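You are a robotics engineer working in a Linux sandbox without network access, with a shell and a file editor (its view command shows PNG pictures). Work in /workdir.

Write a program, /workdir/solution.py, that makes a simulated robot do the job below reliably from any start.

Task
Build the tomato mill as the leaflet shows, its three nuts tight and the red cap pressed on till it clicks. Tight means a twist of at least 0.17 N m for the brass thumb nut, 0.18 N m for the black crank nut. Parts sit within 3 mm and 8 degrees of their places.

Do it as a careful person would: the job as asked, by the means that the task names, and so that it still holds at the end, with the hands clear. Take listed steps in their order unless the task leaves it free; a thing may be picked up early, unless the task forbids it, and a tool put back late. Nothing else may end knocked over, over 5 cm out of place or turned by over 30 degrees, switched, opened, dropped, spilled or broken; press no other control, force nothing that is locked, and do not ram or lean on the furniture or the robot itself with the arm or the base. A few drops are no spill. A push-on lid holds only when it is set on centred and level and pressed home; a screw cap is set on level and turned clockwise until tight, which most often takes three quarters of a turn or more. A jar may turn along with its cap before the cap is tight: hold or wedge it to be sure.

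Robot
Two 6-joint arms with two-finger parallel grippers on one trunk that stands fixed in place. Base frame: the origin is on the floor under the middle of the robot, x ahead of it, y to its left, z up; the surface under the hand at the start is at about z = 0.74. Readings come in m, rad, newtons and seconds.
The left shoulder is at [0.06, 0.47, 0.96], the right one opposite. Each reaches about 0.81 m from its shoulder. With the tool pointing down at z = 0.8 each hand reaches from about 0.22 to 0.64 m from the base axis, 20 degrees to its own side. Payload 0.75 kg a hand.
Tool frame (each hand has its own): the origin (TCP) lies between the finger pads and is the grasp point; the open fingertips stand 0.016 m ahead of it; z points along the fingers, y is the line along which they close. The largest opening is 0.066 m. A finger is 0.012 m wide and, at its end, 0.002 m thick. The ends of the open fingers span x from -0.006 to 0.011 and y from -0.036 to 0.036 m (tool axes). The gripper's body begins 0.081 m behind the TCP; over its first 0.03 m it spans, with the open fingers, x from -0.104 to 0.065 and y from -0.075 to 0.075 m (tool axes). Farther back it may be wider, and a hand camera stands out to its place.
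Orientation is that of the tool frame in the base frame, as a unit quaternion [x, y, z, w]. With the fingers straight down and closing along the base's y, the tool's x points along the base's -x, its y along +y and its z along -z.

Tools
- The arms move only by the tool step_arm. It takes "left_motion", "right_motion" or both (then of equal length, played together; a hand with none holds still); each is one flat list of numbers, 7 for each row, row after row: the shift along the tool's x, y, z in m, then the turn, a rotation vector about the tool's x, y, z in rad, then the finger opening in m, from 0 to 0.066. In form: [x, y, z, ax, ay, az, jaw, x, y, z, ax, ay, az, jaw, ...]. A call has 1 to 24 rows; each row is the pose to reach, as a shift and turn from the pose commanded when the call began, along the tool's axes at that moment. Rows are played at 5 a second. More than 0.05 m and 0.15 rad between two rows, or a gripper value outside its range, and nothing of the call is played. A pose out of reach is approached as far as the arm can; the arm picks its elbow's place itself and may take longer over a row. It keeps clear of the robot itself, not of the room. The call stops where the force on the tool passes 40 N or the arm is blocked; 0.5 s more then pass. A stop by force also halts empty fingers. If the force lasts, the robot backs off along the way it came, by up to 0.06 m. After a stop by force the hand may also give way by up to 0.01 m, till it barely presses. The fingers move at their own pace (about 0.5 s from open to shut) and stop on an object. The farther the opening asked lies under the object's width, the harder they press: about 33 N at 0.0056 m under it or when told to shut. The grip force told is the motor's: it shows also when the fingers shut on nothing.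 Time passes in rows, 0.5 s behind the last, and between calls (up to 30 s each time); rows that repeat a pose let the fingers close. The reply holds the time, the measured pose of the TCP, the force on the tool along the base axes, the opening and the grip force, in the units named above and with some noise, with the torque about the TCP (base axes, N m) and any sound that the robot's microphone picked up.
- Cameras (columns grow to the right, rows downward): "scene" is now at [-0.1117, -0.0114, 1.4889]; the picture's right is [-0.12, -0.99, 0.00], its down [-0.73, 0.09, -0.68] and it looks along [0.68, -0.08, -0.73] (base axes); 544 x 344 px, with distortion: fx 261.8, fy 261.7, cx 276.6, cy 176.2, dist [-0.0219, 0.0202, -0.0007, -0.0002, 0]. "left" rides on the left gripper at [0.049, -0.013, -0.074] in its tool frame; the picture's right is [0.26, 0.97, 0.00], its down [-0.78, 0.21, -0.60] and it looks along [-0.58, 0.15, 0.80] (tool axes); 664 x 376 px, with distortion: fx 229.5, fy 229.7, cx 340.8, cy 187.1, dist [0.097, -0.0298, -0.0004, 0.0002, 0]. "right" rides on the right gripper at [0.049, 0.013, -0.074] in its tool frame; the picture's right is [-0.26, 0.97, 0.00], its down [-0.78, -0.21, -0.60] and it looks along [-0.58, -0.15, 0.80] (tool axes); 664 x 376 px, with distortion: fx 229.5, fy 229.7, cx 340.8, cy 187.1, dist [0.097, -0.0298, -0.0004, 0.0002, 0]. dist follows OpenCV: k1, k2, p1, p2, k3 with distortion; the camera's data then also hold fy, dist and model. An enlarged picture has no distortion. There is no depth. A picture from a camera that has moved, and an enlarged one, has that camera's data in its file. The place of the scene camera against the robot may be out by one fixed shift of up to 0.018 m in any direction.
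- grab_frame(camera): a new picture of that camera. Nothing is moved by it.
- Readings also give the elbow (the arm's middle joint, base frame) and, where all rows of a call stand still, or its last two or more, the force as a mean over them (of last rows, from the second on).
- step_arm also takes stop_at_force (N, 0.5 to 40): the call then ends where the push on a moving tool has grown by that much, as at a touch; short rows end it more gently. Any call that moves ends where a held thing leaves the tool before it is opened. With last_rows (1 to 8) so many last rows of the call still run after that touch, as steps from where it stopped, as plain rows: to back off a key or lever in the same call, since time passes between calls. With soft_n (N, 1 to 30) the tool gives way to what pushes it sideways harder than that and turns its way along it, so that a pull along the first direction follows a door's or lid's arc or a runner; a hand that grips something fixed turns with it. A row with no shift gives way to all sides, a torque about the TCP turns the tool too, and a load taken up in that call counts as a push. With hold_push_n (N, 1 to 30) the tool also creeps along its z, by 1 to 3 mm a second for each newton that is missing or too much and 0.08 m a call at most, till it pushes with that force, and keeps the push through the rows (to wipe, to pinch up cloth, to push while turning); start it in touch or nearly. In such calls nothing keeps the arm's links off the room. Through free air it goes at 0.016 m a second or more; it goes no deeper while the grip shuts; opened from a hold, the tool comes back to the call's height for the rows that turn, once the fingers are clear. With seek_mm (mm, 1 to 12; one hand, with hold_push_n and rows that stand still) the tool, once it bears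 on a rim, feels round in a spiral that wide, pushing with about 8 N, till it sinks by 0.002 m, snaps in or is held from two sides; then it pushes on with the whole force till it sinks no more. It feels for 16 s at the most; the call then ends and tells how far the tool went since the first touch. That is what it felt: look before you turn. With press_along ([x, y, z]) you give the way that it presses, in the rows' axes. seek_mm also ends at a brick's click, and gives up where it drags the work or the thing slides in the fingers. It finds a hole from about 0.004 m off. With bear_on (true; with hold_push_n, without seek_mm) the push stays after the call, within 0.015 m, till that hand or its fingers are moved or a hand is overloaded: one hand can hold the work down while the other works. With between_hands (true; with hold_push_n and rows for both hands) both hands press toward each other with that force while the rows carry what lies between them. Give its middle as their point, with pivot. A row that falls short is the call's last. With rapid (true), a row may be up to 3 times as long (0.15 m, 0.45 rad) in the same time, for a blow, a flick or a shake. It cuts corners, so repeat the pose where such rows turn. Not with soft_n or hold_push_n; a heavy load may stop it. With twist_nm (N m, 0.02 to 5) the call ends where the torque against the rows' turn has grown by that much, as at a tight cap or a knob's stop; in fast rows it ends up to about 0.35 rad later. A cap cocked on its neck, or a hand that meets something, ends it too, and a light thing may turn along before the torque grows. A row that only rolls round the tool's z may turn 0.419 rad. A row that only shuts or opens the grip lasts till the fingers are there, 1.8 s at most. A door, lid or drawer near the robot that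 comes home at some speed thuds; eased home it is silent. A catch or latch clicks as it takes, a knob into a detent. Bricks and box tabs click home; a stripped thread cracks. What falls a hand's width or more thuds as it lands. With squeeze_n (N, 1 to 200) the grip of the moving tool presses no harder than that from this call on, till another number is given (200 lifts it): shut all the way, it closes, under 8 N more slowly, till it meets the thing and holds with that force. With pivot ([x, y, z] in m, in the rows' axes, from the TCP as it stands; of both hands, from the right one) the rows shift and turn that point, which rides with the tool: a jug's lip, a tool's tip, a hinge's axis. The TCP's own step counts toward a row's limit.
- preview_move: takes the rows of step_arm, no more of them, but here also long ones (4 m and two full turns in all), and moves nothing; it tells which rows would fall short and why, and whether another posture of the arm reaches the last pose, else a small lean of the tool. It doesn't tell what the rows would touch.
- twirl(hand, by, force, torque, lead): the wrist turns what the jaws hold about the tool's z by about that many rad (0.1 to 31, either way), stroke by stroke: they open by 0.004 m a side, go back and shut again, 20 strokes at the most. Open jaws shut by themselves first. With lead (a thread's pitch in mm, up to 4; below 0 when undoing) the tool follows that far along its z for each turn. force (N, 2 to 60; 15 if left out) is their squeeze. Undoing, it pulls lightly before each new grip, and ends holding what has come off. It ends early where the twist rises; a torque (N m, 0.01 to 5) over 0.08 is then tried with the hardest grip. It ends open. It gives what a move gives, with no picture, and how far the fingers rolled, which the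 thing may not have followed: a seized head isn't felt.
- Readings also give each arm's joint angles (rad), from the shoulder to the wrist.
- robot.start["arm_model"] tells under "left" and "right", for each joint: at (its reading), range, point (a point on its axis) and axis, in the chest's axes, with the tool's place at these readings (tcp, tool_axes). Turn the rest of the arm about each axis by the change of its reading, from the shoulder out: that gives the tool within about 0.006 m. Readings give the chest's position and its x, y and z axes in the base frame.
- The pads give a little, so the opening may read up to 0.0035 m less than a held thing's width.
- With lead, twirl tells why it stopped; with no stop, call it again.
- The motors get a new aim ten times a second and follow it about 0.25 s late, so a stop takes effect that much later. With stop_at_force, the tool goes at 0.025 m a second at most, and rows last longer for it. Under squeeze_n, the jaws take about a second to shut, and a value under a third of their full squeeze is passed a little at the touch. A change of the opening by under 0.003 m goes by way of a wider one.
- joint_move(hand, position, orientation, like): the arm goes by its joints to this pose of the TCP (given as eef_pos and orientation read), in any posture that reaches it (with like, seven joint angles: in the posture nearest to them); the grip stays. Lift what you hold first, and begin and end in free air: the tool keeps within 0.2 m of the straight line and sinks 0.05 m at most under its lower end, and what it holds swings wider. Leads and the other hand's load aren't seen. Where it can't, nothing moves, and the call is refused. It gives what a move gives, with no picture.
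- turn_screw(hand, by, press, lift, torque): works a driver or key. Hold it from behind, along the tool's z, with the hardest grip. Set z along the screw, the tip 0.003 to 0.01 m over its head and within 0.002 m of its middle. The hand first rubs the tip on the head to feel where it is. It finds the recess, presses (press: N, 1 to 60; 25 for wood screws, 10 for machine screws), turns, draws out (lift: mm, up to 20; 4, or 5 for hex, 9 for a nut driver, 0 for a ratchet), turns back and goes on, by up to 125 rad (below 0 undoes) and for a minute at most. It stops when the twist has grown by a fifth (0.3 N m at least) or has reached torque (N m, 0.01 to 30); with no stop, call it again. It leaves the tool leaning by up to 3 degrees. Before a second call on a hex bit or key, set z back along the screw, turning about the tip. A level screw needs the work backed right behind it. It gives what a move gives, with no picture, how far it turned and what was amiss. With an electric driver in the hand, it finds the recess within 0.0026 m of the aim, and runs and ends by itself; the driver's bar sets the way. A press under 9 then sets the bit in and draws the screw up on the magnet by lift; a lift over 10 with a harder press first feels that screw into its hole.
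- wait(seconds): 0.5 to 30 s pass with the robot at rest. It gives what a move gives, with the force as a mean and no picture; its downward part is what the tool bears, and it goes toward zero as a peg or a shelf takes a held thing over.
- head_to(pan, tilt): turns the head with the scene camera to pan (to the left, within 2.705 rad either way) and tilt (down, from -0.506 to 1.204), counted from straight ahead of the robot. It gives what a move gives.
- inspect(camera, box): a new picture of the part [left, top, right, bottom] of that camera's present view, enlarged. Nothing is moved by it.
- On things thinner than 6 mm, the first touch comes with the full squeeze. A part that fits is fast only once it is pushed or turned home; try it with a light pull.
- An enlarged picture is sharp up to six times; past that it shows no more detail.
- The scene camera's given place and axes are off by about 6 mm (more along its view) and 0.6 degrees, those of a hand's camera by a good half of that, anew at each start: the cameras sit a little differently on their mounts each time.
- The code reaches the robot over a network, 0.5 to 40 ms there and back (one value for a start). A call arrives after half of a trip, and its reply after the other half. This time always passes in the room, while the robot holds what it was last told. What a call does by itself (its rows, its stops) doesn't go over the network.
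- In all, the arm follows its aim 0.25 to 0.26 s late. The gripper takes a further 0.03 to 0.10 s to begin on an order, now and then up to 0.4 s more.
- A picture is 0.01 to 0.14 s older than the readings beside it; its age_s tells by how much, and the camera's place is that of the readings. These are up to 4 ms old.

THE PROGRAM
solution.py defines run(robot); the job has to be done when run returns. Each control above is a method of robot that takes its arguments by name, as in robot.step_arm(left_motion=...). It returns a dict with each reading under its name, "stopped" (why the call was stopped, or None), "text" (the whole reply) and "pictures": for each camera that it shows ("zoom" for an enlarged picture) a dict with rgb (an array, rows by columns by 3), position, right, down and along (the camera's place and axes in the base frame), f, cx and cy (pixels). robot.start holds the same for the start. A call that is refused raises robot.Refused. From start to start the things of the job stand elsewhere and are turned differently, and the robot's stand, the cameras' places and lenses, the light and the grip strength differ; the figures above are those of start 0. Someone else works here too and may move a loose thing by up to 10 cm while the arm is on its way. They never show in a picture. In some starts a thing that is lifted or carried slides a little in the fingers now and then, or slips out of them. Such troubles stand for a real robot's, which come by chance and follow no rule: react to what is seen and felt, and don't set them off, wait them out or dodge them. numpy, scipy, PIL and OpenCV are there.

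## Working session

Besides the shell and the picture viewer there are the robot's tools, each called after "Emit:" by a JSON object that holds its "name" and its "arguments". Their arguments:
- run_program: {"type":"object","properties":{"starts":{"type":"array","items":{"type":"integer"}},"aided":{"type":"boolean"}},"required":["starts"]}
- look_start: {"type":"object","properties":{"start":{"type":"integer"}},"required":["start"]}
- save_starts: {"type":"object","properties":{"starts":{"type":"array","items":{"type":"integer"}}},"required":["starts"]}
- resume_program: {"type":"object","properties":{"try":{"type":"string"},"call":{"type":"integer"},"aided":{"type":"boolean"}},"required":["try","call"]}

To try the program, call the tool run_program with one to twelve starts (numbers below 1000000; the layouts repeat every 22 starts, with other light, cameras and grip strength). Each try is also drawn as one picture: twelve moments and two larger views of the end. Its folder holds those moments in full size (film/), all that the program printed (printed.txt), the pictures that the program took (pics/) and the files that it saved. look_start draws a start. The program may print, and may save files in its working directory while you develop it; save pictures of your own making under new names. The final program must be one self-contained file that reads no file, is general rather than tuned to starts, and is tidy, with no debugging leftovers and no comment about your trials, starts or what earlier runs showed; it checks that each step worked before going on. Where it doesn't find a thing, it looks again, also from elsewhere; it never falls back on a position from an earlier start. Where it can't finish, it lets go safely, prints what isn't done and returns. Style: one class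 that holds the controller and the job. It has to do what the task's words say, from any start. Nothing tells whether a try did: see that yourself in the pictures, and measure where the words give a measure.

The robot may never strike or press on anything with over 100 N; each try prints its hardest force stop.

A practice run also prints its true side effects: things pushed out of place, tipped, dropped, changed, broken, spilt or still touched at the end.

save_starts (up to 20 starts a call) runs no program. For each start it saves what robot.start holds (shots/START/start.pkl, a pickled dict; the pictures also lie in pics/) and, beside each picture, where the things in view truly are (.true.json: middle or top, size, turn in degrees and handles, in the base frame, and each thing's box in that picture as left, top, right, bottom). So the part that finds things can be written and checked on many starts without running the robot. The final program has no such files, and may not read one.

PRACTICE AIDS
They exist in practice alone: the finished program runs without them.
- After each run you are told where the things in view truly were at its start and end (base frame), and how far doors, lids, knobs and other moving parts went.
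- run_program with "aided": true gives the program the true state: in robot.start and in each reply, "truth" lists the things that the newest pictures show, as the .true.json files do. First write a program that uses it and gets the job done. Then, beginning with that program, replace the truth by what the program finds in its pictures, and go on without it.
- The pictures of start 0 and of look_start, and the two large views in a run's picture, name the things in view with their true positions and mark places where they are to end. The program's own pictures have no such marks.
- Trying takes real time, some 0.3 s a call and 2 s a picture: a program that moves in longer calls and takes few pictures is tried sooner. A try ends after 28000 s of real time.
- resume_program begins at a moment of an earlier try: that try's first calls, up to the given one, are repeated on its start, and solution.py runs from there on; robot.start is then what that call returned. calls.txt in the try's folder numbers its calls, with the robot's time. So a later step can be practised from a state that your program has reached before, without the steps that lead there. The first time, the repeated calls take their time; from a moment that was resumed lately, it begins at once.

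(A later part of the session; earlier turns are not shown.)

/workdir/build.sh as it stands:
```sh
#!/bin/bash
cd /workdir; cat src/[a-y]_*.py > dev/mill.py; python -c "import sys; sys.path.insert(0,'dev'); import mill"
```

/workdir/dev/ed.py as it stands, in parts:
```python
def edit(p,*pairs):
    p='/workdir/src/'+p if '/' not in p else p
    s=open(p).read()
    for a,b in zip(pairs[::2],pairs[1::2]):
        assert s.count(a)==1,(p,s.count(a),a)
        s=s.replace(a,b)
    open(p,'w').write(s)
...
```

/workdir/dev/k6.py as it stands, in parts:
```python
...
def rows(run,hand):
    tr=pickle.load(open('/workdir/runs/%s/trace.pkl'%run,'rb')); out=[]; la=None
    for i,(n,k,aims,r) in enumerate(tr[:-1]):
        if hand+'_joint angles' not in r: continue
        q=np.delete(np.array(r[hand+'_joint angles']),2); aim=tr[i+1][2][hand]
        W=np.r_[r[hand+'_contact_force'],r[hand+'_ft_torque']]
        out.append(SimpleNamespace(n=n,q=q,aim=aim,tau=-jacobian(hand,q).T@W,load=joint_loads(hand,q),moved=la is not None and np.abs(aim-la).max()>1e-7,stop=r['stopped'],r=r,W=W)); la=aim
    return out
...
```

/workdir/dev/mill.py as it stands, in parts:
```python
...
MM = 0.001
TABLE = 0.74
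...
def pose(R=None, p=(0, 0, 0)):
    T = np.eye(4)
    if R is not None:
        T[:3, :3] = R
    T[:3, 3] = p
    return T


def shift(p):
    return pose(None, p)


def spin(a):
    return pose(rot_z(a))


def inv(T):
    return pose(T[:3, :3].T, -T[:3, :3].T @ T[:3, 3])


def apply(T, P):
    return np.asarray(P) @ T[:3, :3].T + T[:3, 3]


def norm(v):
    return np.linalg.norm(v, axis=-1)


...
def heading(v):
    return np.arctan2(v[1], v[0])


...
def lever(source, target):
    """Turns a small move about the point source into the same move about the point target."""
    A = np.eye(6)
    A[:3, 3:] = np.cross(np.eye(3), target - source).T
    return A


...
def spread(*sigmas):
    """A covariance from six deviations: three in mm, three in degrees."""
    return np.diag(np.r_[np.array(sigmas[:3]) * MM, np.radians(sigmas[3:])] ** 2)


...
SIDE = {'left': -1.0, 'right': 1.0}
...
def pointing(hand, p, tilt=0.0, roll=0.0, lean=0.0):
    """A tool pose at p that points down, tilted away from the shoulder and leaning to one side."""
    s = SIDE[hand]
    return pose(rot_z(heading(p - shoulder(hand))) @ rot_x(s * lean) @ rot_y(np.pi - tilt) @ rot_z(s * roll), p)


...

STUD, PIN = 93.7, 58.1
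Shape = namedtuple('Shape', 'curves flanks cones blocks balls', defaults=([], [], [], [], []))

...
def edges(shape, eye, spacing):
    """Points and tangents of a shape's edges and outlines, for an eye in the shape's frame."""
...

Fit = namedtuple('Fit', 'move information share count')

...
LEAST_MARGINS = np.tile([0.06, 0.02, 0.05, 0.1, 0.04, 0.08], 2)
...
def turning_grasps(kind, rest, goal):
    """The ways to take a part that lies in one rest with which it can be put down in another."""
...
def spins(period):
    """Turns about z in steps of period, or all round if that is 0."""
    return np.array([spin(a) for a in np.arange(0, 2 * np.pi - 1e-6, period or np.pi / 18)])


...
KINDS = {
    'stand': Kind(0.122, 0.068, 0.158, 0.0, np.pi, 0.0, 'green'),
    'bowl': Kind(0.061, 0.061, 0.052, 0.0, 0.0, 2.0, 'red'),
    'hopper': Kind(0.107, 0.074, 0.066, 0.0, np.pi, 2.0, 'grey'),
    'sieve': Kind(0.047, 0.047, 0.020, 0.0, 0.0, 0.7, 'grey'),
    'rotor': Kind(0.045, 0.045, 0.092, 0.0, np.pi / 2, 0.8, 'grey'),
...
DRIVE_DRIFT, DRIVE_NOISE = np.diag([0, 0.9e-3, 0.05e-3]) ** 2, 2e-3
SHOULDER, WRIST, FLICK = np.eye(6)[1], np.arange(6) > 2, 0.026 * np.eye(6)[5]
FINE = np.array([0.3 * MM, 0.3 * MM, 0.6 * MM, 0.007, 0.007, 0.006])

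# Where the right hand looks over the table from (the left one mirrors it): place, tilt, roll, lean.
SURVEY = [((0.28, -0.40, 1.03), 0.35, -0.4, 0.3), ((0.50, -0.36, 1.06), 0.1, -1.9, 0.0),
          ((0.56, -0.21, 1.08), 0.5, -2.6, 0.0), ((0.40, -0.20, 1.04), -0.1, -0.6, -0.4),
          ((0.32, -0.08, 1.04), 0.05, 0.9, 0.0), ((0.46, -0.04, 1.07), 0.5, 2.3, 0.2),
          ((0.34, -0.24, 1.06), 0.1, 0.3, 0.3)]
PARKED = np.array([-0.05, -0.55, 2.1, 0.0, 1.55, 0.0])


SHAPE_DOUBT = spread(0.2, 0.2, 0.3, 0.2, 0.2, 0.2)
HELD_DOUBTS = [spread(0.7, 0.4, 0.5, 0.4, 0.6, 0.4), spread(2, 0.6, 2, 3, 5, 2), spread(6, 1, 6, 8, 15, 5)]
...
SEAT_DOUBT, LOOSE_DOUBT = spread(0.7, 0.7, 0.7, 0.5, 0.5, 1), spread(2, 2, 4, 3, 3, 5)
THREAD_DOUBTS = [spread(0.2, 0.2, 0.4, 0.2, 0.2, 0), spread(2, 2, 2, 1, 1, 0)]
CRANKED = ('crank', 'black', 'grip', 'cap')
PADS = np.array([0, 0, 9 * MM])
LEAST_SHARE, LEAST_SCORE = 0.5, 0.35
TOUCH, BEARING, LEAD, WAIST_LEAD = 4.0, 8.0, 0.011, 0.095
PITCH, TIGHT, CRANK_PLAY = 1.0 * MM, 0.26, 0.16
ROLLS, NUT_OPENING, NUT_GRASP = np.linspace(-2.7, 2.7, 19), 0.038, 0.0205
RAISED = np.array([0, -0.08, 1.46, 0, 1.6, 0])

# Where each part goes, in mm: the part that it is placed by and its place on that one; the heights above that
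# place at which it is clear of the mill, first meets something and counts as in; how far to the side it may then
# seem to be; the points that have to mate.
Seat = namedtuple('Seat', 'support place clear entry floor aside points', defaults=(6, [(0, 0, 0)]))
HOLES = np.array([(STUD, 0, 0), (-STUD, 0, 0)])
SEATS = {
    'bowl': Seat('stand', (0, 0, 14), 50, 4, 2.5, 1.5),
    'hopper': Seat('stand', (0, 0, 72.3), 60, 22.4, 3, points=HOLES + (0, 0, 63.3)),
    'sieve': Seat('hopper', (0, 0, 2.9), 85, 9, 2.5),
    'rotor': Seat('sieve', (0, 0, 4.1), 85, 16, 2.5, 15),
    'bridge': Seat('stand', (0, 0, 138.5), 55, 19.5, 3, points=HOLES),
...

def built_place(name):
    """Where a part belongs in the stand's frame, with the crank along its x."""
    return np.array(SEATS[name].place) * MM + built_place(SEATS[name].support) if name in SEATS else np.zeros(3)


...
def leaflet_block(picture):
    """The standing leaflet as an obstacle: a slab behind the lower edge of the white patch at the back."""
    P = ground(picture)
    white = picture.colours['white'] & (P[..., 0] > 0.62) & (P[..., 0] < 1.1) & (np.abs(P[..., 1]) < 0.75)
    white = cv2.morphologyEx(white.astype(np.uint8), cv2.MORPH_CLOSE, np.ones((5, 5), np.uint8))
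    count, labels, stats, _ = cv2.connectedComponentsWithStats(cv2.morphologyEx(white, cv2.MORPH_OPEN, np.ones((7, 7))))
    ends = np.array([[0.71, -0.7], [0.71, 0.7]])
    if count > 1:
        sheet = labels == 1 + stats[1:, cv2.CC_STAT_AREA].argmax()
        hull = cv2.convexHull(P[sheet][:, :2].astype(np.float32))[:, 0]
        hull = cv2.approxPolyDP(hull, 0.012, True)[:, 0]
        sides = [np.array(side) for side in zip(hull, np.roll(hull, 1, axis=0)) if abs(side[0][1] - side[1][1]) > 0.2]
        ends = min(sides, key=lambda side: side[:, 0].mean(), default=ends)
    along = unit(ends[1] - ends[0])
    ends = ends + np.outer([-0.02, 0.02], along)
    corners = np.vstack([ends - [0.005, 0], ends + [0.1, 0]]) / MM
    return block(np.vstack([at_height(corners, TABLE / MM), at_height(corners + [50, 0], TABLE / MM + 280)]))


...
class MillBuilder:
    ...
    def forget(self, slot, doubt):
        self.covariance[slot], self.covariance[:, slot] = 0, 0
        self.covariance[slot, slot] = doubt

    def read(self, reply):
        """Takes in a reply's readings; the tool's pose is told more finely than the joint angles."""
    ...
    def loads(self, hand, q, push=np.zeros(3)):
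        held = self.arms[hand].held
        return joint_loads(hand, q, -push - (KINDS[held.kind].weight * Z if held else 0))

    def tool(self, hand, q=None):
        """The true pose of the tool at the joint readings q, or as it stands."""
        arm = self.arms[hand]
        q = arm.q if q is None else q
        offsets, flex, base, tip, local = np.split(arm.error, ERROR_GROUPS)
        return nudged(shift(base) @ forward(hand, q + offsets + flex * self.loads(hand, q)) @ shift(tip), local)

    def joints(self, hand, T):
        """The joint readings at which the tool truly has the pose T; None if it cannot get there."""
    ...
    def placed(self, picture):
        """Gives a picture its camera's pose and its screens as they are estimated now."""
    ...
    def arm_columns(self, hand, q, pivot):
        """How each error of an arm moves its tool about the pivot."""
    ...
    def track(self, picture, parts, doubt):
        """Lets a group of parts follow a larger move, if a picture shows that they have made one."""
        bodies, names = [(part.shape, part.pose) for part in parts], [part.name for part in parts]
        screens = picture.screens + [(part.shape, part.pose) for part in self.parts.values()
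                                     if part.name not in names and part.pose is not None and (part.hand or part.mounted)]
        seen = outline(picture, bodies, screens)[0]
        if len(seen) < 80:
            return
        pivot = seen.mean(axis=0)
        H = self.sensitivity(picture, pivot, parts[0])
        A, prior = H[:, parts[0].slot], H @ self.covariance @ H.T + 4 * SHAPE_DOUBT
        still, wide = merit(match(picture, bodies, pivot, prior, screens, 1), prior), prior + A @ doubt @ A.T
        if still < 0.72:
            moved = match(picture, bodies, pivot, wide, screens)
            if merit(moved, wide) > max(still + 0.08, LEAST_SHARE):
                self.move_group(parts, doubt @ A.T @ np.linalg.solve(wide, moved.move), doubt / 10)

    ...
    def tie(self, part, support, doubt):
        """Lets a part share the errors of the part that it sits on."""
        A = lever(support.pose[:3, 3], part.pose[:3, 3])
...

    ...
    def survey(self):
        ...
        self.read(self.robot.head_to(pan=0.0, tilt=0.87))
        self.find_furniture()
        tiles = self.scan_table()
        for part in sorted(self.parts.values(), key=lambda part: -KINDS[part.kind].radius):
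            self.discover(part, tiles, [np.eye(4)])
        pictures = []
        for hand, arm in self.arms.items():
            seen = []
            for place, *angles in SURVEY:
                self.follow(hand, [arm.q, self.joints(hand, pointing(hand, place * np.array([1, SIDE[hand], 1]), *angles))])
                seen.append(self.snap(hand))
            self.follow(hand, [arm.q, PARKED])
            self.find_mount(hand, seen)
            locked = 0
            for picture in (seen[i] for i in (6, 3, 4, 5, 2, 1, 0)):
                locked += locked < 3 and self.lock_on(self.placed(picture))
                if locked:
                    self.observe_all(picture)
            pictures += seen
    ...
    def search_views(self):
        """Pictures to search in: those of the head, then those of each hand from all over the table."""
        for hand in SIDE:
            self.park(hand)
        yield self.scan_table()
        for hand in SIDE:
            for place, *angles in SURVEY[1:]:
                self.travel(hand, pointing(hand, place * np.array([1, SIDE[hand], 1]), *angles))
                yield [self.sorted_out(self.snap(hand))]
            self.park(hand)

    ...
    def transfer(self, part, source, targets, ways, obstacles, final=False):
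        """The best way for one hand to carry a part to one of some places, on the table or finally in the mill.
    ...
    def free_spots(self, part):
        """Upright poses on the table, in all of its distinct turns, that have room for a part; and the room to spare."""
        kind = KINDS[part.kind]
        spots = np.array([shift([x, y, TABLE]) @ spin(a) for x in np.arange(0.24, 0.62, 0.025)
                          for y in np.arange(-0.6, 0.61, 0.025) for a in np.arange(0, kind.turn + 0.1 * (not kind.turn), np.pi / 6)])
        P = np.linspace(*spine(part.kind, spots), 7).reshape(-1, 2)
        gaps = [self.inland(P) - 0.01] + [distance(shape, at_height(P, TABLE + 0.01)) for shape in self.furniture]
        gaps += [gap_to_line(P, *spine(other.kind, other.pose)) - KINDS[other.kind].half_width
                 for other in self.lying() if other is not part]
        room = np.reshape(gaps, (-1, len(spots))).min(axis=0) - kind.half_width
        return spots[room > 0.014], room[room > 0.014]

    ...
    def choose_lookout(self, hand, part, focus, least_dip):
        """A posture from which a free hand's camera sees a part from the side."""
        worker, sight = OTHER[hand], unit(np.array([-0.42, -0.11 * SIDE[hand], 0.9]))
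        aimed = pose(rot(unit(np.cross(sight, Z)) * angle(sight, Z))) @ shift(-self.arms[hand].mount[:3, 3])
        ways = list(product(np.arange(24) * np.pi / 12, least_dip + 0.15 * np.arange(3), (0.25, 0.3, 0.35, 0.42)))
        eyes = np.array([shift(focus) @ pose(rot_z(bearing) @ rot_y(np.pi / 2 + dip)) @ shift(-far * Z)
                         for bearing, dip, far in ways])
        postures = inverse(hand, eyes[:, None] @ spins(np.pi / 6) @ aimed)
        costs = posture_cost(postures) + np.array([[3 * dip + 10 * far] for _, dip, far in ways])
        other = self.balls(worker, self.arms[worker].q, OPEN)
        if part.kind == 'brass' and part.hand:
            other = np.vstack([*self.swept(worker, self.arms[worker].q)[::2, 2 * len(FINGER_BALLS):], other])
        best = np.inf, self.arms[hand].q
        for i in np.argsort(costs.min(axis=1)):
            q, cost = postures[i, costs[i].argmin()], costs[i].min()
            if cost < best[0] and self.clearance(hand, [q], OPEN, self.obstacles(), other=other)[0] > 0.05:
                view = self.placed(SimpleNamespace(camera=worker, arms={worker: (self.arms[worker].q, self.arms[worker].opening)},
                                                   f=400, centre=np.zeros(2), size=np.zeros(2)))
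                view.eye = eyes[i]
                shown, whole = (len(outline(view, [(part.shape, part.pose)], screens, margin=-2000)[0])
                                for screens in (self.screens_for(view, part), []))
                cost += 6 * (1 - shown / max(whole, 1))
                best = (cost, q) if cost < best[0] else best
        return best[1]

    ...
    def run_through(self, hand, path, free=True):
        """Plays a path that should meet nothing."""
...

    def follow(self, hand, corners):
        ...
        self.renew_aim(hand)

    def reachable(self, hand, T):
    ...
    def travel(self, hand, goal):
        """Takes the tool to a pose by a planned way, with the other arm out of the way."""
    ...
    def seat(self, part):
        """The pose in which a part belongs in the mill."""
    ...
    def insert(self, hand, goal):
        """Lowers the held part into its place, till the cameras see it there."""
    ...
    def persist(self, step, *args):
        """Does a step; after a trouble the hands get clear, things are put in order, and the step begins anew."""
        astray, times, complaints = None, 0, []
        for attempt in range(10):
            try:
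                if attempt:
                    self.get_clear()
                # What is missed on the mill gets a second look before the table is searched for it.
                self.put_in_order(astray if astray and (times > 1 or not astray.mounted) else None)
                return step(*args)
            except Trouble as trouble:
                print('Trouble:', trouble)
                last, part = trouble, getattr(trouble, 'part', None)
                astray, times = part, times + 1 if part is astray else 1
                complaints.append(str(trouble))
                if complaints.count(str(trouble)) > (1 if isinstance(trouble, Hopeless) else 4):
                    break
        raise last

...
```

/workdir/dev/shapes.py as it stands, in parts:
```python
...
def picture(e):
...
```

```bash
cd /workdir; awk 'length>120 {print FILENAME":"FNR": "$0}' src/*.py; python - <<'EOF'
import ast,re,collections
src=open('/workdir/dev/mill.py').read(); t=ast.parse(src)
names=[]
for n in ast.walk(t):
    if isinstance(n,(ast.FunctionDef,ast.ClassDef)): names.append(n.name)
for n in t.body:
    if isinstance(n,ast.Assign):
        for x in ast.walk(n.targets[0]):
            if isinstance(x,ast.Name): names.append(x.id)
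for n in set(names):
    if len(re.findall(r'\b'+n+r'\b',src))<2: print('unused',n)
print([n.name for n in ast.walk(t) if isinstance(n,ast.FunctionDef) and not ast.get_docstring(n)])
for f in ast.walk(t):
    if isinstance(f,ast.FunctionDef):
        st=collections.Counter(x.id for x in ast.walk(f) if isinstance(x,ast.Name) and isinstance(x.ctx,ast.Store))
        ld={x.id for x in ast.walk(f) if isinstance(x,ast.Name) and isinstance(x.ctx,ast.Load)}
        un=[k for k in list(st)+[a.arg for a in f.args.args] if k not in ld and k not in('_','self')]
        if un: print(f.name,un)
EOF
python -m pyflakes dev/mill.py 2>&1 | head
```

```text
src/d_grasps.py:123:     cost += 0.15 * q[..., 3] ** 2 + 0.03 * q[..., 5] ** 2 + 6 * np.clip(2 - (margins / LEAST_MARGINS).min(axis=-1), 0, 1)
src/g_class.py:145:         return lever(T[:3, 3], pivot) @ np.c_[J, J * self.loads(hand, q), np.eye(6, 3), np.eye(6, 3) @ T[:3, :3], np.eye(6)]
src/g_class.py:162:             H[:, self.arms[picture.camera].slot] -= self.arm_columns(picture.camera, picture.arms[picture.camera][0], pivot)
src/h_look.py:78:                                      if part.name not in names and part.pose is not None and (part.hand or part.mounted)]
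src/h_look.py:157:         self.forget(part.slot, spread(doubt, doubt, 0.2, 0.1, 0.1, min(doubt, 4) if KINDS[part.kind].turn or axis else 0.1))
src/h_look.py:219:                 self.follow(hand, [arm.q, self.joints(hand, pointing(hand, place * np.array([1, SIDE[hand], 1]), *angles))])
src/i_plan.py:183:         """Upright poses on the table, in all of its distinct turns, that have room for a part; and the room to spare."""
src/i_plan.py:186:                           for y in np.arange(-0.6, 0.61, 0.025) for a in np.arange(0, kind.turn + 0.1 * (not kind.turn), np.pi / 6)])
src/i_plan.py:256:                 later = [self.transfer(part, T, T @ inv(goal) @ spins(np.pi / 6) @ then, ways, obstacles) for T in targets]
src/i_plan.py:258:             plan = len(targets) and self.transfer(part, part.pose, targets, turning_grasps(part.kind, rest, goal), obstacles)
src/i_plan.py:342:                 view = self.placed(SimpleNamespace(camera=worker, arms={worker: (self.arms[worker].q, self.arms[worker].opening)},
src/j_move.py:28:         """Goes through aims in rows that are short enough. In free air a flick of the roll frees the wrist at the end."""
src/j_move.py:46:         """Refines the sag and friction of the wrist and of each moved joint from how far they lie short of their aim."""
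src/k_hands.py:235:         part.pose, part.mounted = seat @ shift(height * Z) @ spin(heading(part.pose[:3, 0]) - heading(seat[:3, 0])), True
src/k_hands.py:236:         self.tie(part, self.parts[SEATS[part.name].support], SEAT_DOUBT + spread(2, 2, 0, 0, 0, 0) * (part.kind == 'bowl'))
src/k_hands.py:247:         aside = min(norm((apply(part.pose, points) - apply(place @ turn, points))[:, :2]).max() for turn in spins(np.pi))
src/k_hands.py:283:         """Leads the rotor by the black nut to the middle of its play in the crank, and presses it down to stay there."""
src/m_job.py:192:             self.run_through(hand, [self.reachable(hand, shift(t * by) @ bearing) for t in np.linspace(0.1, 1, 10)], False)
['rot_x', 'rot_y', 'rot_z', 'rot', 'rotvec', 'pose', 'shift', 'spin', 'inv', 'apply', 'norm', 'unit', 'wrap', 'heading', 'angle', 'shoulder', 'forward', 'jacobian', 'join', 'curve', 'circle', 'block', 'at_height', 'prism', 'oblong', 'rounded', 'post', 'tab', 'blade', 'nut', 'finger', 'fingers', 'halved', 'project', 'doubled', 'surprise', 'merit', 'rest_of', 'part_balls', 'middle_of', 'girth', 'over_table', 'run', 'add', '__init__', '__init__', 'new_slot', 'forget', 'loads', 'middle', 'head_view', 'find_furniture', 'close_up', 'drive_terms', 'unhindered', 'follow', 'reachable', 'park', 'post_camera', 'glide', 'set_jaw', 'let_go', 'withdraw', 'handy', 'crank_angle', 'get_clear', 'build', 'raised', 'goal']
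python3.13: No module named pyflakes
```

```bash
cd /workdir; cat dev/ed.py; cp dev/mill.py /tmp/mill_037.py; cat > /tmp/tidy.py <<'EOF'
import sys; sys.path.insert(0,'/workdir/dev')
import re
def sub(f,a,b):
    p='/workdir/src/'+f; s=open(p).read(); assert s.count(a)==1,(f,a,s.count(a)); open(p,'w').write(s.replace(a,b))
def doc(f,name,text):
    p='/workdir/src/'+f; s=open(p).read()
    m=list(re.finditer(r'^( *)def %s\(.*\):\n'%name,s,re.M)); assert len(m)==1,(name,len(m)); m=m[0]
    open(p,'w').write(s[:m.end()]+m.group(1)+'    """'+text+'"""\n'+s[m.end():])

sub('d_grasps.py',"""    cost += 0.15 * q[..., 3] ** 2 + 0.03 * q[..., 5] ** 2 + 6 * np.clip(2 - (margins / LEAST_MARGINS).min(axis=-1), 0, 1)
""","""    cost += 0.15 * q[..., 3] ** 2 + 0.03 * q[..., 5] ** 2
    cost += 6 * np.clip(2 - (margins / LEAST_MARGINS).min(axis=-1), 0, 1)
""")
sub('g_class.py',"""        return lever(T[:3, 3], pivot) @ np.c_[J, J * self.loads(hand, q), np.eye(6, 3), np.eye(6, 3) @ T[:3, :3], np.eye(6)]
""","""        columns = np.c_[J, J * self.loads(hand, q), np.eye(6, 3), np.eye(6, 3) @ T[:3, :3], np.eye(6)]
        return lever(T[:3, 3], pivot) @ columns
""")
sub('g_class.py',"""            H[:, self.arms[picture.camera].slot] -= self.arm_columns(picture.camera, picture.arms[picture.camera][0], pivot)
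""","""            hand = picture.camera
            H[:, self.arms[hand].slot] -= self.arm_columns(hand, picture.arms[hand][0], pivot)
""")
sub('h_look.py',"""        screens = picture.screens + [(part.shape, part.pose) for part in self.parts.values()
                                     if part.name not in names and part.pose is not None and (part.hand or part.mounted)]
""","""        screens = picture.screens + [(part.shape, part.pose) for part in self.parts.values() if part.name not in names
                                     and part.pose is not None and (part.hand or part.mounted)]
""")
sub('h_look.py',"""        self.forget(part.slot, spread(doubt, doubt, 0.2, 0.1, 0.1, min(doubt, 4) if KINDS[part.kind].turn or axis else 0.1))
""","""        turn_doubt = min(doubt, 4) if KINDS[part.kind].turn or axis else 0.1
        self.forget(part.slot, spread(doubt, doubt, 0.2, 0.1, 0.1, turn_doubt))
""")
sub('h_look.py',"""            for place, *angles in SURVEY:
                self.follow(hand, [arm.q, self.joints(hand, pointing(hand, place * np.array([1, SIDE[hand], 1]), *angles))])
""","""            for view in survey_poses(hand):
                self.follow(hand, [arm.q, self.reachable(hand, view)])
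""")
sub('h_look.py',"""            for place, *angles in SURVEY[1:]:
                self.travel(hand, pointing(hand, place * np.array([1, SIDE[hand], 1]), *angles))
""","""            for view in survey_poses(hand)[1:]:
                self.travel(hand, view)
""")
sub('e_tables.py',"""def built_place(name):""",'''def survey_poses(hand):
    """The tool poses from which a hand's camera looks over the table."""
    return [pointing(hand, place * np.array([1, SIDE[hand], 1]), *angles) for place, *angles in SURVEY]


def built_place(name):''')
sub('i_plan.py','''"""Upright poses on the table, in all of its distinct turns, that have room for a part; and the room to spare."""''',
 '''"""Upright poses on the table, in all distinct turns, that have room for a part; and the room to spare."""''')
sub('i_plan.py',"""        spots = np.array([shift([x, y, TABLE]) @ spin(a) for x in np.arange(0.24, 0.62, 0.025)
                          for y in np.arange(-0.6, 0.61, 0.025) for a in np.arange(0, kind.turn + 0.1 * (not kind.turn), np.pi / 6)])
""","""        turns = np.arange(0, kind.turn, np.pi / 6) if kind.turn else [0.0]
        spots = np.array([shift([x, y, TABLE]) @ spin(a) for x in np.arange(0.24, 0.62, 0.025)
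                          for y in np.arange(-0.6, 0.61, 0.025) for a in turns])
""")
sub('i_plan.py',"""                later = [self.transfer(part, T, T @ inv(goal) @ spins(np.pi / 6) @ then, ways, obstacles) for T in targets]
""","""                later = [self.transfer(part, T, T @ inv(goal) @ spins(np.pi / 6) @ then, ways, obstacles)
                         for T in targets]
""")
sub('i_plan.py',"""            plan = len(targets) and self.transfer(part, part.pose, targets, turning_grasps(part.kind, rest, goal), obstacles)
""","""            ways = turning_grasps(part.kind, rest, goal)
            plan = len(targets) and self.transfer(part, part.pose, targets, ways, obstacles)
""")
sub('i_plan.py',"""                view = self.placed(SimpleNamespace(camera=worker, arms={worker: (self.arms[worker].q, self.arms[worker].opening)},
                                                   f=400, centre=np.zeros(2), size=np.zeros(2)))
""","""                arms = {worker: (self.arms[worker].q, self.arms[worker].opening)}
                view = SimpleNamespace(camera=worker, arms=arms, f=400, centre=np.zeros(2), size=np.zeros(2))
                self.placed(view).eye = eyes[i]
""")
sub('i_plan.py',"""                view.eye = eyes[i]
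""","")
sub('j_move.py','Goes through aims in rows that are short enough. In free air a flick of the roll frees the wrist at the end.','Goes through aims in short enough rows. In free air a last flick of the roll frees the wrist.')
sub('j_move.py','Refines the sag and friction of the wrist and of each moved joint from how far they lie short of their aim.','Refines the sag and friction of the wrist and each moved joint from how far short of their aim they lie.')
sub('k_hands.py',"""        part.pose, part.mounted = seat @ shift(height * Z) @ spin(heading(part.pose[:3, 0]) - heading(seat[:3, 0])), True
        self.tie(part, self.parts[SEATS[part.name].support], SEAT_DOUBT + spread(2, 2, 0, 0, 0, 0) * (part.kind == 'bowl'))
""","""        part.pose = seat @ shift(height * Z) @ spin(heading(part.pose[:3, 0]) - heading(seat[:3, 0]))
        part.mounted = True
        doubt = SEAT_DOUBT + spread(2, 2, 0, 0, 0, 0) * (part.kind == 'bowl')
        self.tie(part, self.parts[SEATS[part.name].support], doubt)
""")
sub('k_hands.py',"""        aside = min(norm((apply(part.pose, points) - apply(place @ turn, points))[:, :2]).max() for turn in spins(np.pi))
""","""        aside = min(norm((apply(part.pose, points) - apply(T, points))[:, :2]).max() for T in place @ spins(np.pi))
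""")
sub('k_hands.py','Leads the rotor by the black nut to the middle of its play in the crank, and presses it down to stay there.','Leads the rotor by the black nut to the middle of its play in the crank, and presses it down there.')
sub('m_job.py',"""            self.run_through(hand, [self.reachable(hand, shift(t * by) @ bearing) for t in np.linspace(0.1, 1, 10)], False)
""","""            path = [self.reachable(hand, shift(t * by) @ bearing) for t in np.linspace(0.1, 1, 10)]
            self.run_through(hand, path, False)
""")
sub('m_job.py',"""    except Trouble as trouble:
        print('Giving up:', trouble)""","""    except (Trouble, robot.Refused) as trouble:
        print('Giving up:', trouble)""")

# constants
sub('e_tables.py',"""PARKED = np.array([-0.05, -0.55, 2.1, 0.0, 1.55, 0.0])


SHAPE_DOUBT""","""
# Postures: out of the way and out of the head's view; and high over the table, to pass through.
PARKED = np.array([-0.05, -0.55, 2.1, 0.0, 1.55, 0.0])
RAISED = np.array([0, -0.08, 1.46, 0, 1.6, 0])

# Covariances of what is not known about a part: its model, its place in the fingers, on the table and in the mill.
SHAPE_DOUBT""")
sub('e_tables.py',"""CRANKED = ('crank', 'black', 'grip', 'cap')
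PADS = np.array([0, 0, 9 * MM])
LEAST_SHARE, LEAST_SCORE = 0.5, 0.35
TOUCH, BEARING, LEAD, WAIST_LEAD = 4.0, 8.0, 0.011, 0.095
PITCH, TIGHT, CRANK_PLAY = 1.0 * MM, 0.26, 0.16
ROLLS, NUT_OPENING, NUT_GRASP = np.linspace(-2.7, 2.7, 19), 0.038, 0.0205
RAISED = np.array([0, -0.08, 1.46, 0, 1.6, 0])
""","""
CRANKED = ('crank', 'black', 'grip', 'cap')  # what turns with the crank
PADS = np.array([0, 0, 9 * MM])  # where the fingers touch a part, in the tool's frame
LEAST_SHARE, LEAST_SCORE = 0.5, 0.35  # how well an outline has to fit a picture to count
TOUCH, BEARING = 4.0, 8.0  # upward forces, in N, that tell of a touch and of a load
LEAD, WAIST_LEAD = 0.011, 0.095  # how far an aim may run ahead of the tool, in m, and of the waist, in rad
PITCH, CRANK_PLAY = 1.0 * MM, 0.16  # the threads' pitch; the rotor's play in the crank, in rad
TIGHT = 0.26  # the twist, in N m, that a nut has to bear: what the task asks, and the reading's error
ROLLS = np.linspace(-2.7, 2.7, 19)  # the last joint's range for turning a nut
NUT_OPENING, NUT_GRASP = 0.038, 0.0205  # the fingers' opening round a nut, and the tool's height over its foot
""")
sub('e_tables.py',"""SHOULDER, WRIST, FLICK = np.eye(6)[1], np.arange(6) > 2, 0.026 * np.eye(6)[5]
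FINE = np.array([0.3 * MM, 0.3 * MM, 0.6 * MM, 0.007, 0.007, 0.006])
""","""SHOULDER, WRIST, FLICK = np.eye(6)[1], np.arange(6) > 2, 0.026 * np.eye(6)[5]
FINE = np.array([0.3 * MM, 0.3 * MM, 0.6 * MM, 0.007, 0.007, 0.006])  # the tool's finest shifts and turns
""")
sub('e_tables.py',"""# Where each part goes, in mm: the part that it is placed by and its place on that one; the heights above that
# place at which it is clear of the mill, first meets something and counts as in; how far to the side it may then
# seem to be; the points that have to mate.
""","""# Where each part goes, in the leaflet's order and in mm: the part that it is placed by and its place on that one;
# the heights above that place at which it is clear of the mill, first meets something and counts as in; how far to
# the side it may then seem to be; the points that have to mate.
""")
sub('b_shapes.py',"""STUD, PIN = 93.7, 58.1
Shape""","""STUD, PIN = 93.7, 58.1  # how far the stand's studs and the crank's pin lie from the mill's axis

# Curves and flanks are what shows in a picture; cones, blocks and balls are what hides and what can be hit.
Shape""")
sub('f_find.py',"""    ends = np.array([[0.71, -0.7], [0.71, 0.7]])
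""","""    # If no sheet shows, the arms keep out of the whole back of the table.
    ends = np.array([[0.71, -0.7], [0.71, 0.7]])
""")
sub('c_vision.py',"""Fit = namedtuple(""","""Fit = namedtuple(""")
for f,n,t in [
 ('a_geometry.py','wrap',"The angle a, less whole periods, as near to 0 as can be."),
 ('a_geometry.py','apply',"The points P, given in the frame T, in the frame that T is given in."),
 ('b_shapes.py','block',"The convex body with these corners."),
 ('b_shapes.py','prism',"An outline drawn up from z0 to z1; its top edge shows, and on demand its foot and upright edges."),
 ('c_vision.py','halved',"The picture at half its size."),
 ('c_vision.py','project',"The pixels and depths of the points P."),
 ('c_vision.py','surprise',"How unlikely a fit's move is under its prior."),
 ('d_grasps.py','rest_of',"The rest that comes nearest to how a part lies in the pose T."),
 ('d_grasps.py','part_balls',"Balls along a part's edges, to keep it clear of things while it is carried."),
 ('d_grasps.py','girth',"The radius of a ball round a part's middle that holds all of it."),
 ('g_class.py','new_slot',"Adds unknowns with this covariance to the estimate; gives their indices."),
 ('g_class.py','forget',"Gives some unknowns a fresh covariance, tied to nothing else."),
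 ('g_class.py','loads',"The torques on an arm's joints, with the part that it holds and a push of the tool."),
 ('h_look.py','find_furniture',"Notes the table's edge and what the arms must keep clear of."),
 ('j_move.py','drive_terms',"What a joint's lag behind its aim grows with: its load, a constant, and the way that it moves."),
 ('j_move.py','follow',"Moves an arm through corners in joint space."),
 ('j_move.py','post_camera',"Brings a free hand to where its camera sees a part."),
 ('j_move.py','glide',"Moves the tool straight to a pose."),
 ('m_job.py','handy',"Whether a part can be mounted with ease from where it lies."),
 ('m_job.py','crank_angle',"How far the crank is turned from lying along the bridge."),
 ('m_job.py','get_clear',"Backs both hands off after a trouble, and looks at the mill again."),
 ('m_job.py','build',"The whole job, in the leaflet's order."),
 ('m_job.py','run',"Builds the mill, gets the hands clear, and tells what is not done."),
]: doc(f,n,t)
p='/workdir/src/g_class.py'; s=open(p).read().rstrip('\n')+'\n\n'; open(p,'w').write(s)
EOF
python /tmp/tidy.py && ./build.sh && awk 'length>120 {print FILENAME":"FNR": "$0}' dev/mill.py; python - <<'EOF'
import re
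s=open('/workdir/dev/mill.py').read()
for m in re.finditer(r'\n\n\n+(    [^\n]*)',s): print('double blank before',m.group(1))
for m in re.finditer(r'\n\n\n\n+([^\n]*)',s): print('triple blank before',m.group(1))
for m in re.finditer(r'[^\n]\n(    (def|# -----)[^\n]*)',s): print('no blank before',m.group(1))
for m in re.finditer(r'[^\n]\n\n?((def |class |# -----)[^\n]*)',s): print('few blanks before',m.group(1))
print(len(s.splitlines()), re.findall(r' +\n',s)[:3])
EOF
grep -n "print(\|open(\|import " dev/mill.py
```

```text
def edit(p,*pairs):
    p='/workdir/src/'+p if '/' not in p else p
    s=open(p).read()
    for a,b in zip(pairs[::2],pairs[1::2]):
        assert s.count(a)==1,(p,s.count(a),a)
        s=s.replace(a,b)
    open(p,'w').write(s)
def between(p,a,b,new):
    """replace from the start of a up to (not including) b; b=None: to the end"""
    p='/workdir/src/'+p if '/' not in p else p
    s=open(p).read(); i=s.index(a); j=len(s) if b is None else s.index(b,i+1)
    open(p,'w').write(s[:i]+new+s[j:])
no blank before     # ------------------------------------------------------------ taking and placing
few blanks before def rot_x(a):
few blanks before def make_picture(rgb, f, centre, eye):
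few blanks before class Trouble(Exception):
2592 []
8:from collections import namedtuple
9:from contextlib import suppress
10:from itertools import product
11:from types import SimpleNamespace
13:import cv2
14:import numpy as np
15:from scipy.spatial import ConvexHull
16:from scipy.spatial.transform import Rotation
2560:                print('Trouble:', trouble)
2590:        print('Giving up:', trouble)
2592:    print('Not done: ' + ', '.join(builder.undone) if builder.undone else 'The mill is built.')
```

```bash
cd /workdir; printf '\n' >> src/j_move.py; ./build.sh; for r in 036_start50 036_start56 036_start20 028_start38 037_start72 037_start82; do echo $r; done | OMP_NUM_THREADS=1 timeout 400 xargs -P2 -I{} sh -c 'timeout 120 python dev/smoke.py {} 2>&1 | tail -2 | cut -c1-200'; (OMP_NUM_THREADS=1 timeout 200 python dev/smoke.py 036_start50 x 2>&1 | tail -8 | cut -c1-200) & OMP_NUM_THREADS=1 python dev/replay.py 037_start72 | cut -c1-100; wait; diff <(python -c "
import ast;print(ast.unparse(ast.parse(open('/tmp/mill_037.py').read())))") <(python -c "
import ast;print(ast.unparse(ast.parse(open('dev/mill.py').read())))") | grep -v '"""' | grep '^[<>]' | cut -c1-170
```

```text
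036_start50 6 [] 649 987 s cpu 12 moves 4 drags 3 stand [ 0.38 -0.03] 138 inland 0.126
036_start56 12 [] 580 919 s cpu 14 moves 3 drags 2 stand [ 0.37 -0.04] 99 inland 0.143
036_start20 20 [] 591 908 s cpu 12 moves 3 drags 2 stand [ 0.34 -0.07] 145 inland 0.089
028_start38 16 [] 630 945 s cpu 13 moves 3 drags 2 stand [0.32 0.05] -133 inland 0.063
037_start72 6 [] 648 983 s cpu 12 moves 4 drags 3 stand [ 0.38 -0.03] 138 inland 0.125
037_start82 16 [] 617 936 s cpu 12 moves 3 drags 2 stand [0.32 0.05] -133 inland 0.058
20.68086314201355
stand [0. 0. 0. 0. 0. 0.]
bowl [0. 0. 0. 0. 0. 0.]
hopper [0. 0. 0. 0. 0. 0.]
sieve [0. 0. 0. 0. 0. 0.]
rotor [0. 0. 0. 0. 0. 0.]
bridge [0. 0. 0. 0. 0. 0.]
first brass nut [0. 0. 0. 0. 0. 0.]
second brass nut [0. 0. 0. 0. 0. 0.]
crank [0. 0. 0. 0. 0. 0.]
black nut [0. 0. 0. 0. 0. 0.]
grip [0. 0. 0. 0. 0. 0.]
cap [0. 0. 0. 0. 0. 0.]
first brass nut [-0.    0.   -1.    0.75] [0.   0.   1.   0.74] 10.019498386999999
cap [-0.    0.   -1.    0.75] [0.   0.   1.   0.74] 7.734624428
black nut [-0.    0.   -1.    0.75] [0.   0.   1.   0.74] 7.5759523579999986
grip [-1.    0.    0.    0.75] [0.   0.   1.   0.74] 1.2393438289999992
crank no topple
rotor [-0.86  0.38 -0.34  0.78] [0.   0.   1.   0.74] 0.4962403799999997
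<     cost += 0.15 * q[..., 3] ** 2 + 0.03 * q[..., 5] ** 2 + 6 * np.clip(2 - (margins / LEAST_MARGINS).min(axis=-1), 0, 1)
>     cost += 0.15 * q[..., 3] ** 2 + 0.03 * q[..., 5] ** 2
>     cost += 6 * np.clip(2 - (margins / LEAST_MARGINS).min(axis=-1), 0, 1)
> RAISED = np.array([0, -0.08, 1.46, 0, 1.6, 0])
< TOUCH, BEARING, LEAD, WAIST_LEAD = (4.0, 8.0, 0.011, 0.095)
< PITCH, TIGHT, CRANK_PLAY = (1.0 * MM, 0.26, 0.16)
< ROLLS, NUT_OPENING, NUT_GRASP = (np.linspace(-2.7, 2.7, 19), 0.038, 0.0205)
< RAISED = np.array([0, -0.08, 1.46, 0, 1.6, 0])
> TOUCH, BEARING = (4.0, 8.0)
> LEAD, WAIST_LEAD = (0.011, 0.095)
> PITCH, CRANK_PLAY = (1.0 * MM, 0.16)
> TIGHT = 0.26
> ROLLS = np.linspace(-2.7, 2.7, 19)
> NUT_OPENING, NUT_GRASP = (0.038, 0.0205)
> def survey_poses(hand):
>     return [pointing(hand, place * np.array([1, SIDE[hand], 1]), *angles) for place, *angles in SURVEY]
> 
<         return lever(T[:3, 3], pivot) @ np.c_[J, J * self.loads(hand, q), np.eye(6, 3), np.eye(6, 3) @ T[:3, :3], np.eye(6)]
>         columns = np.c_[J, J * self.loads(hand, q), np.eye(6, 3), np.eye(6, 3) @ T[:3, :3], np.eye(6)]
>         return lever(T[:3, 3], pivot) @ columns
<             H[:, self.arms[picture.camera].slot] -= self.arm_columns(picture.camera, picture.arms[picture.camera][0], pivot)
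>             hand = picture.camera
>             H[:, self.arms[hand].slot] -= self.arm_columns(hand, picture.arms[hand][0], pivot)
<         self.forget(part.slot, spread(doubt, doubt, 0.2, 0.1, 0.1, min(doubt, 4) if KINDS[part.kind].turn or axis else 0.1))
>         turn_doubt = min(doubt, 4) if KINDS[part.kind].turn or axis else 0.1
>         self.forget(part.slot, spread(doubt, doubt, 0.2, 0.1, 0.1, turn_doubt))
<             for place, *angles in SURVEY:
<                 self.follow(hand, [arm.q, self.joints(hand, pointing(hand, place * np.array([1, SIDE[hand], 1]), *angles))])
>             for view in survey_poses(hand):
>                 self.follow(hand, [arm.q, self.reachable(hand, view)])
<             for place, *angles in SURVEY[1:]:
<                 self.travel(hand, pointing(hand, place * np.array([1, SIDE[hand], 1]), *angles))
>             for view in survey_poses(hand)[1:]:
>                 self.travel(hand, view)
<         spots = np.array([shift([x, y, TABLE]) @ spin(a) for x in np.arange(0.24, 0.62, 0.025) for y in np.arange(-0.6, 0.61, 0.025) for a in np.arange(0, kind.turn + 0
>         turns = np.arange(0, kind.turn, np.pi / 6) if kind.turn else [0.0]
>         spots = np.array([shift([x, y, TABLE]) @ spin(a) for x in np.arange(0.24, 0.62, 0.025) for y in np.arange(-0.6, 0.61, 0.025) for a in turns])
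<             plan = len(targets) and self.transfer(part, part.pose, targets, turning_grasps(part.kind, rest, goal), obstacles)
>             ways = turning_grasps(part.kind, rest, goal)
>             plan = len(targets) and self.transfer(part, part.pose, targets, ways, obstacles)
<                 view = self.placed(SimpleNamespace(camera=worker, arms={worker: (self.arms[worker].q, self.arms[worker].opening)}, f=400, centre=np.zeros(2), size=np.ze
<                 view.eye = eyes[i]
>                 arms = {worker: (self.arms[worker].q, self.arms[worker].opening)}
>                 view = SimpleNamespace(camera=worker, arms=arms, f=400, centre=np.zeros(2), size=np.zeros(2))
>                 self.placed(view).eye = eyes[i]
<         part.pose, part.mounted = (seat @ shift(height * Z) @ spin(heading(part.pose[:3, 0]) - heading(seat[:3, 0])), True)
<         self.tie(part, self.parts[SEATS[part.name].support], SEAT_DOUBT + spread(2, 2, 0, 0, 0, 0) * (part.kind == 'bowl'))
>         part.pose = seat @ shift(height * Z) @ spin(heading(part.pose[:3, 0]) - heading(seat[:3, 0]))
>         part.mounted = True
>         doubt = SEAT_DOUBT + spread(2, 2, 0, 0, 0, 0) * (part.kind == 'bowl')
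>         self.tie(part, self.parts[SEATS[part.name].support], doubt)
<         aside = min((norm((apply(part.pose, points) - apply(place @ turn, points))[:, :2]).max() for turn in spins(np.pi)))
>         aside = min((norm((apply(part.pose, points) - apply(T, points))[:, :2]).max() for T in place @ spins(np.pi)))
<             self.run_through(hand, [self.reachable(hand, shift(t * by) @ bearing) for t in np.linspace(0.1, 1, 10)], False)
>             path = [self.reachable(hand, shift(t * by) @ bearing) for t in np.linspace(0.1, 1, 10)]
>             self.run_through(hand, path, False)
<     except Trouble as trouble:
>     except (Trouble, robot.Refused) as trouble:
```

```bash
cd /workdir; cp dev/mill.py solution.py; rm -rf /tmp/src_bak12; cp -r src /tmp/src_bak12; cp solution.py /tmp/solution_tidy1.py; head -8 solution.py; tail -12 solution.py; wc solution.py
```

```text
"""Builds the tomato mill with two soft arms, guided by the head camera and the hand cameras.

All poses are 4 x 4 matrices in the base frame unless their name says otherwise. The head camera
finds the parts; every later picture refines one Kalman filter over the parts' poses and the
errors of the arms' readings. Each part is fetched by a planned grasp, measured in the fingers,
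lowered into its seat and looked at again before the next step begins.
"""
from collections import namedtuple
                self.park(hand)


def run(robot):
    """Builds the mill, gets the hands clear, and tells what is not done."""
    builder = MillBuilder(robot)
    try:
        builder.build()
    except (Trouble, robot.Refused) as trouble:
        print('Giving up:', trouble)
    builder.leave()
    print('Not done: ' + ', '.join(builder.undone) if builder.undone else 'The mill is built.')
  2593  17102 135343 solution.py
```

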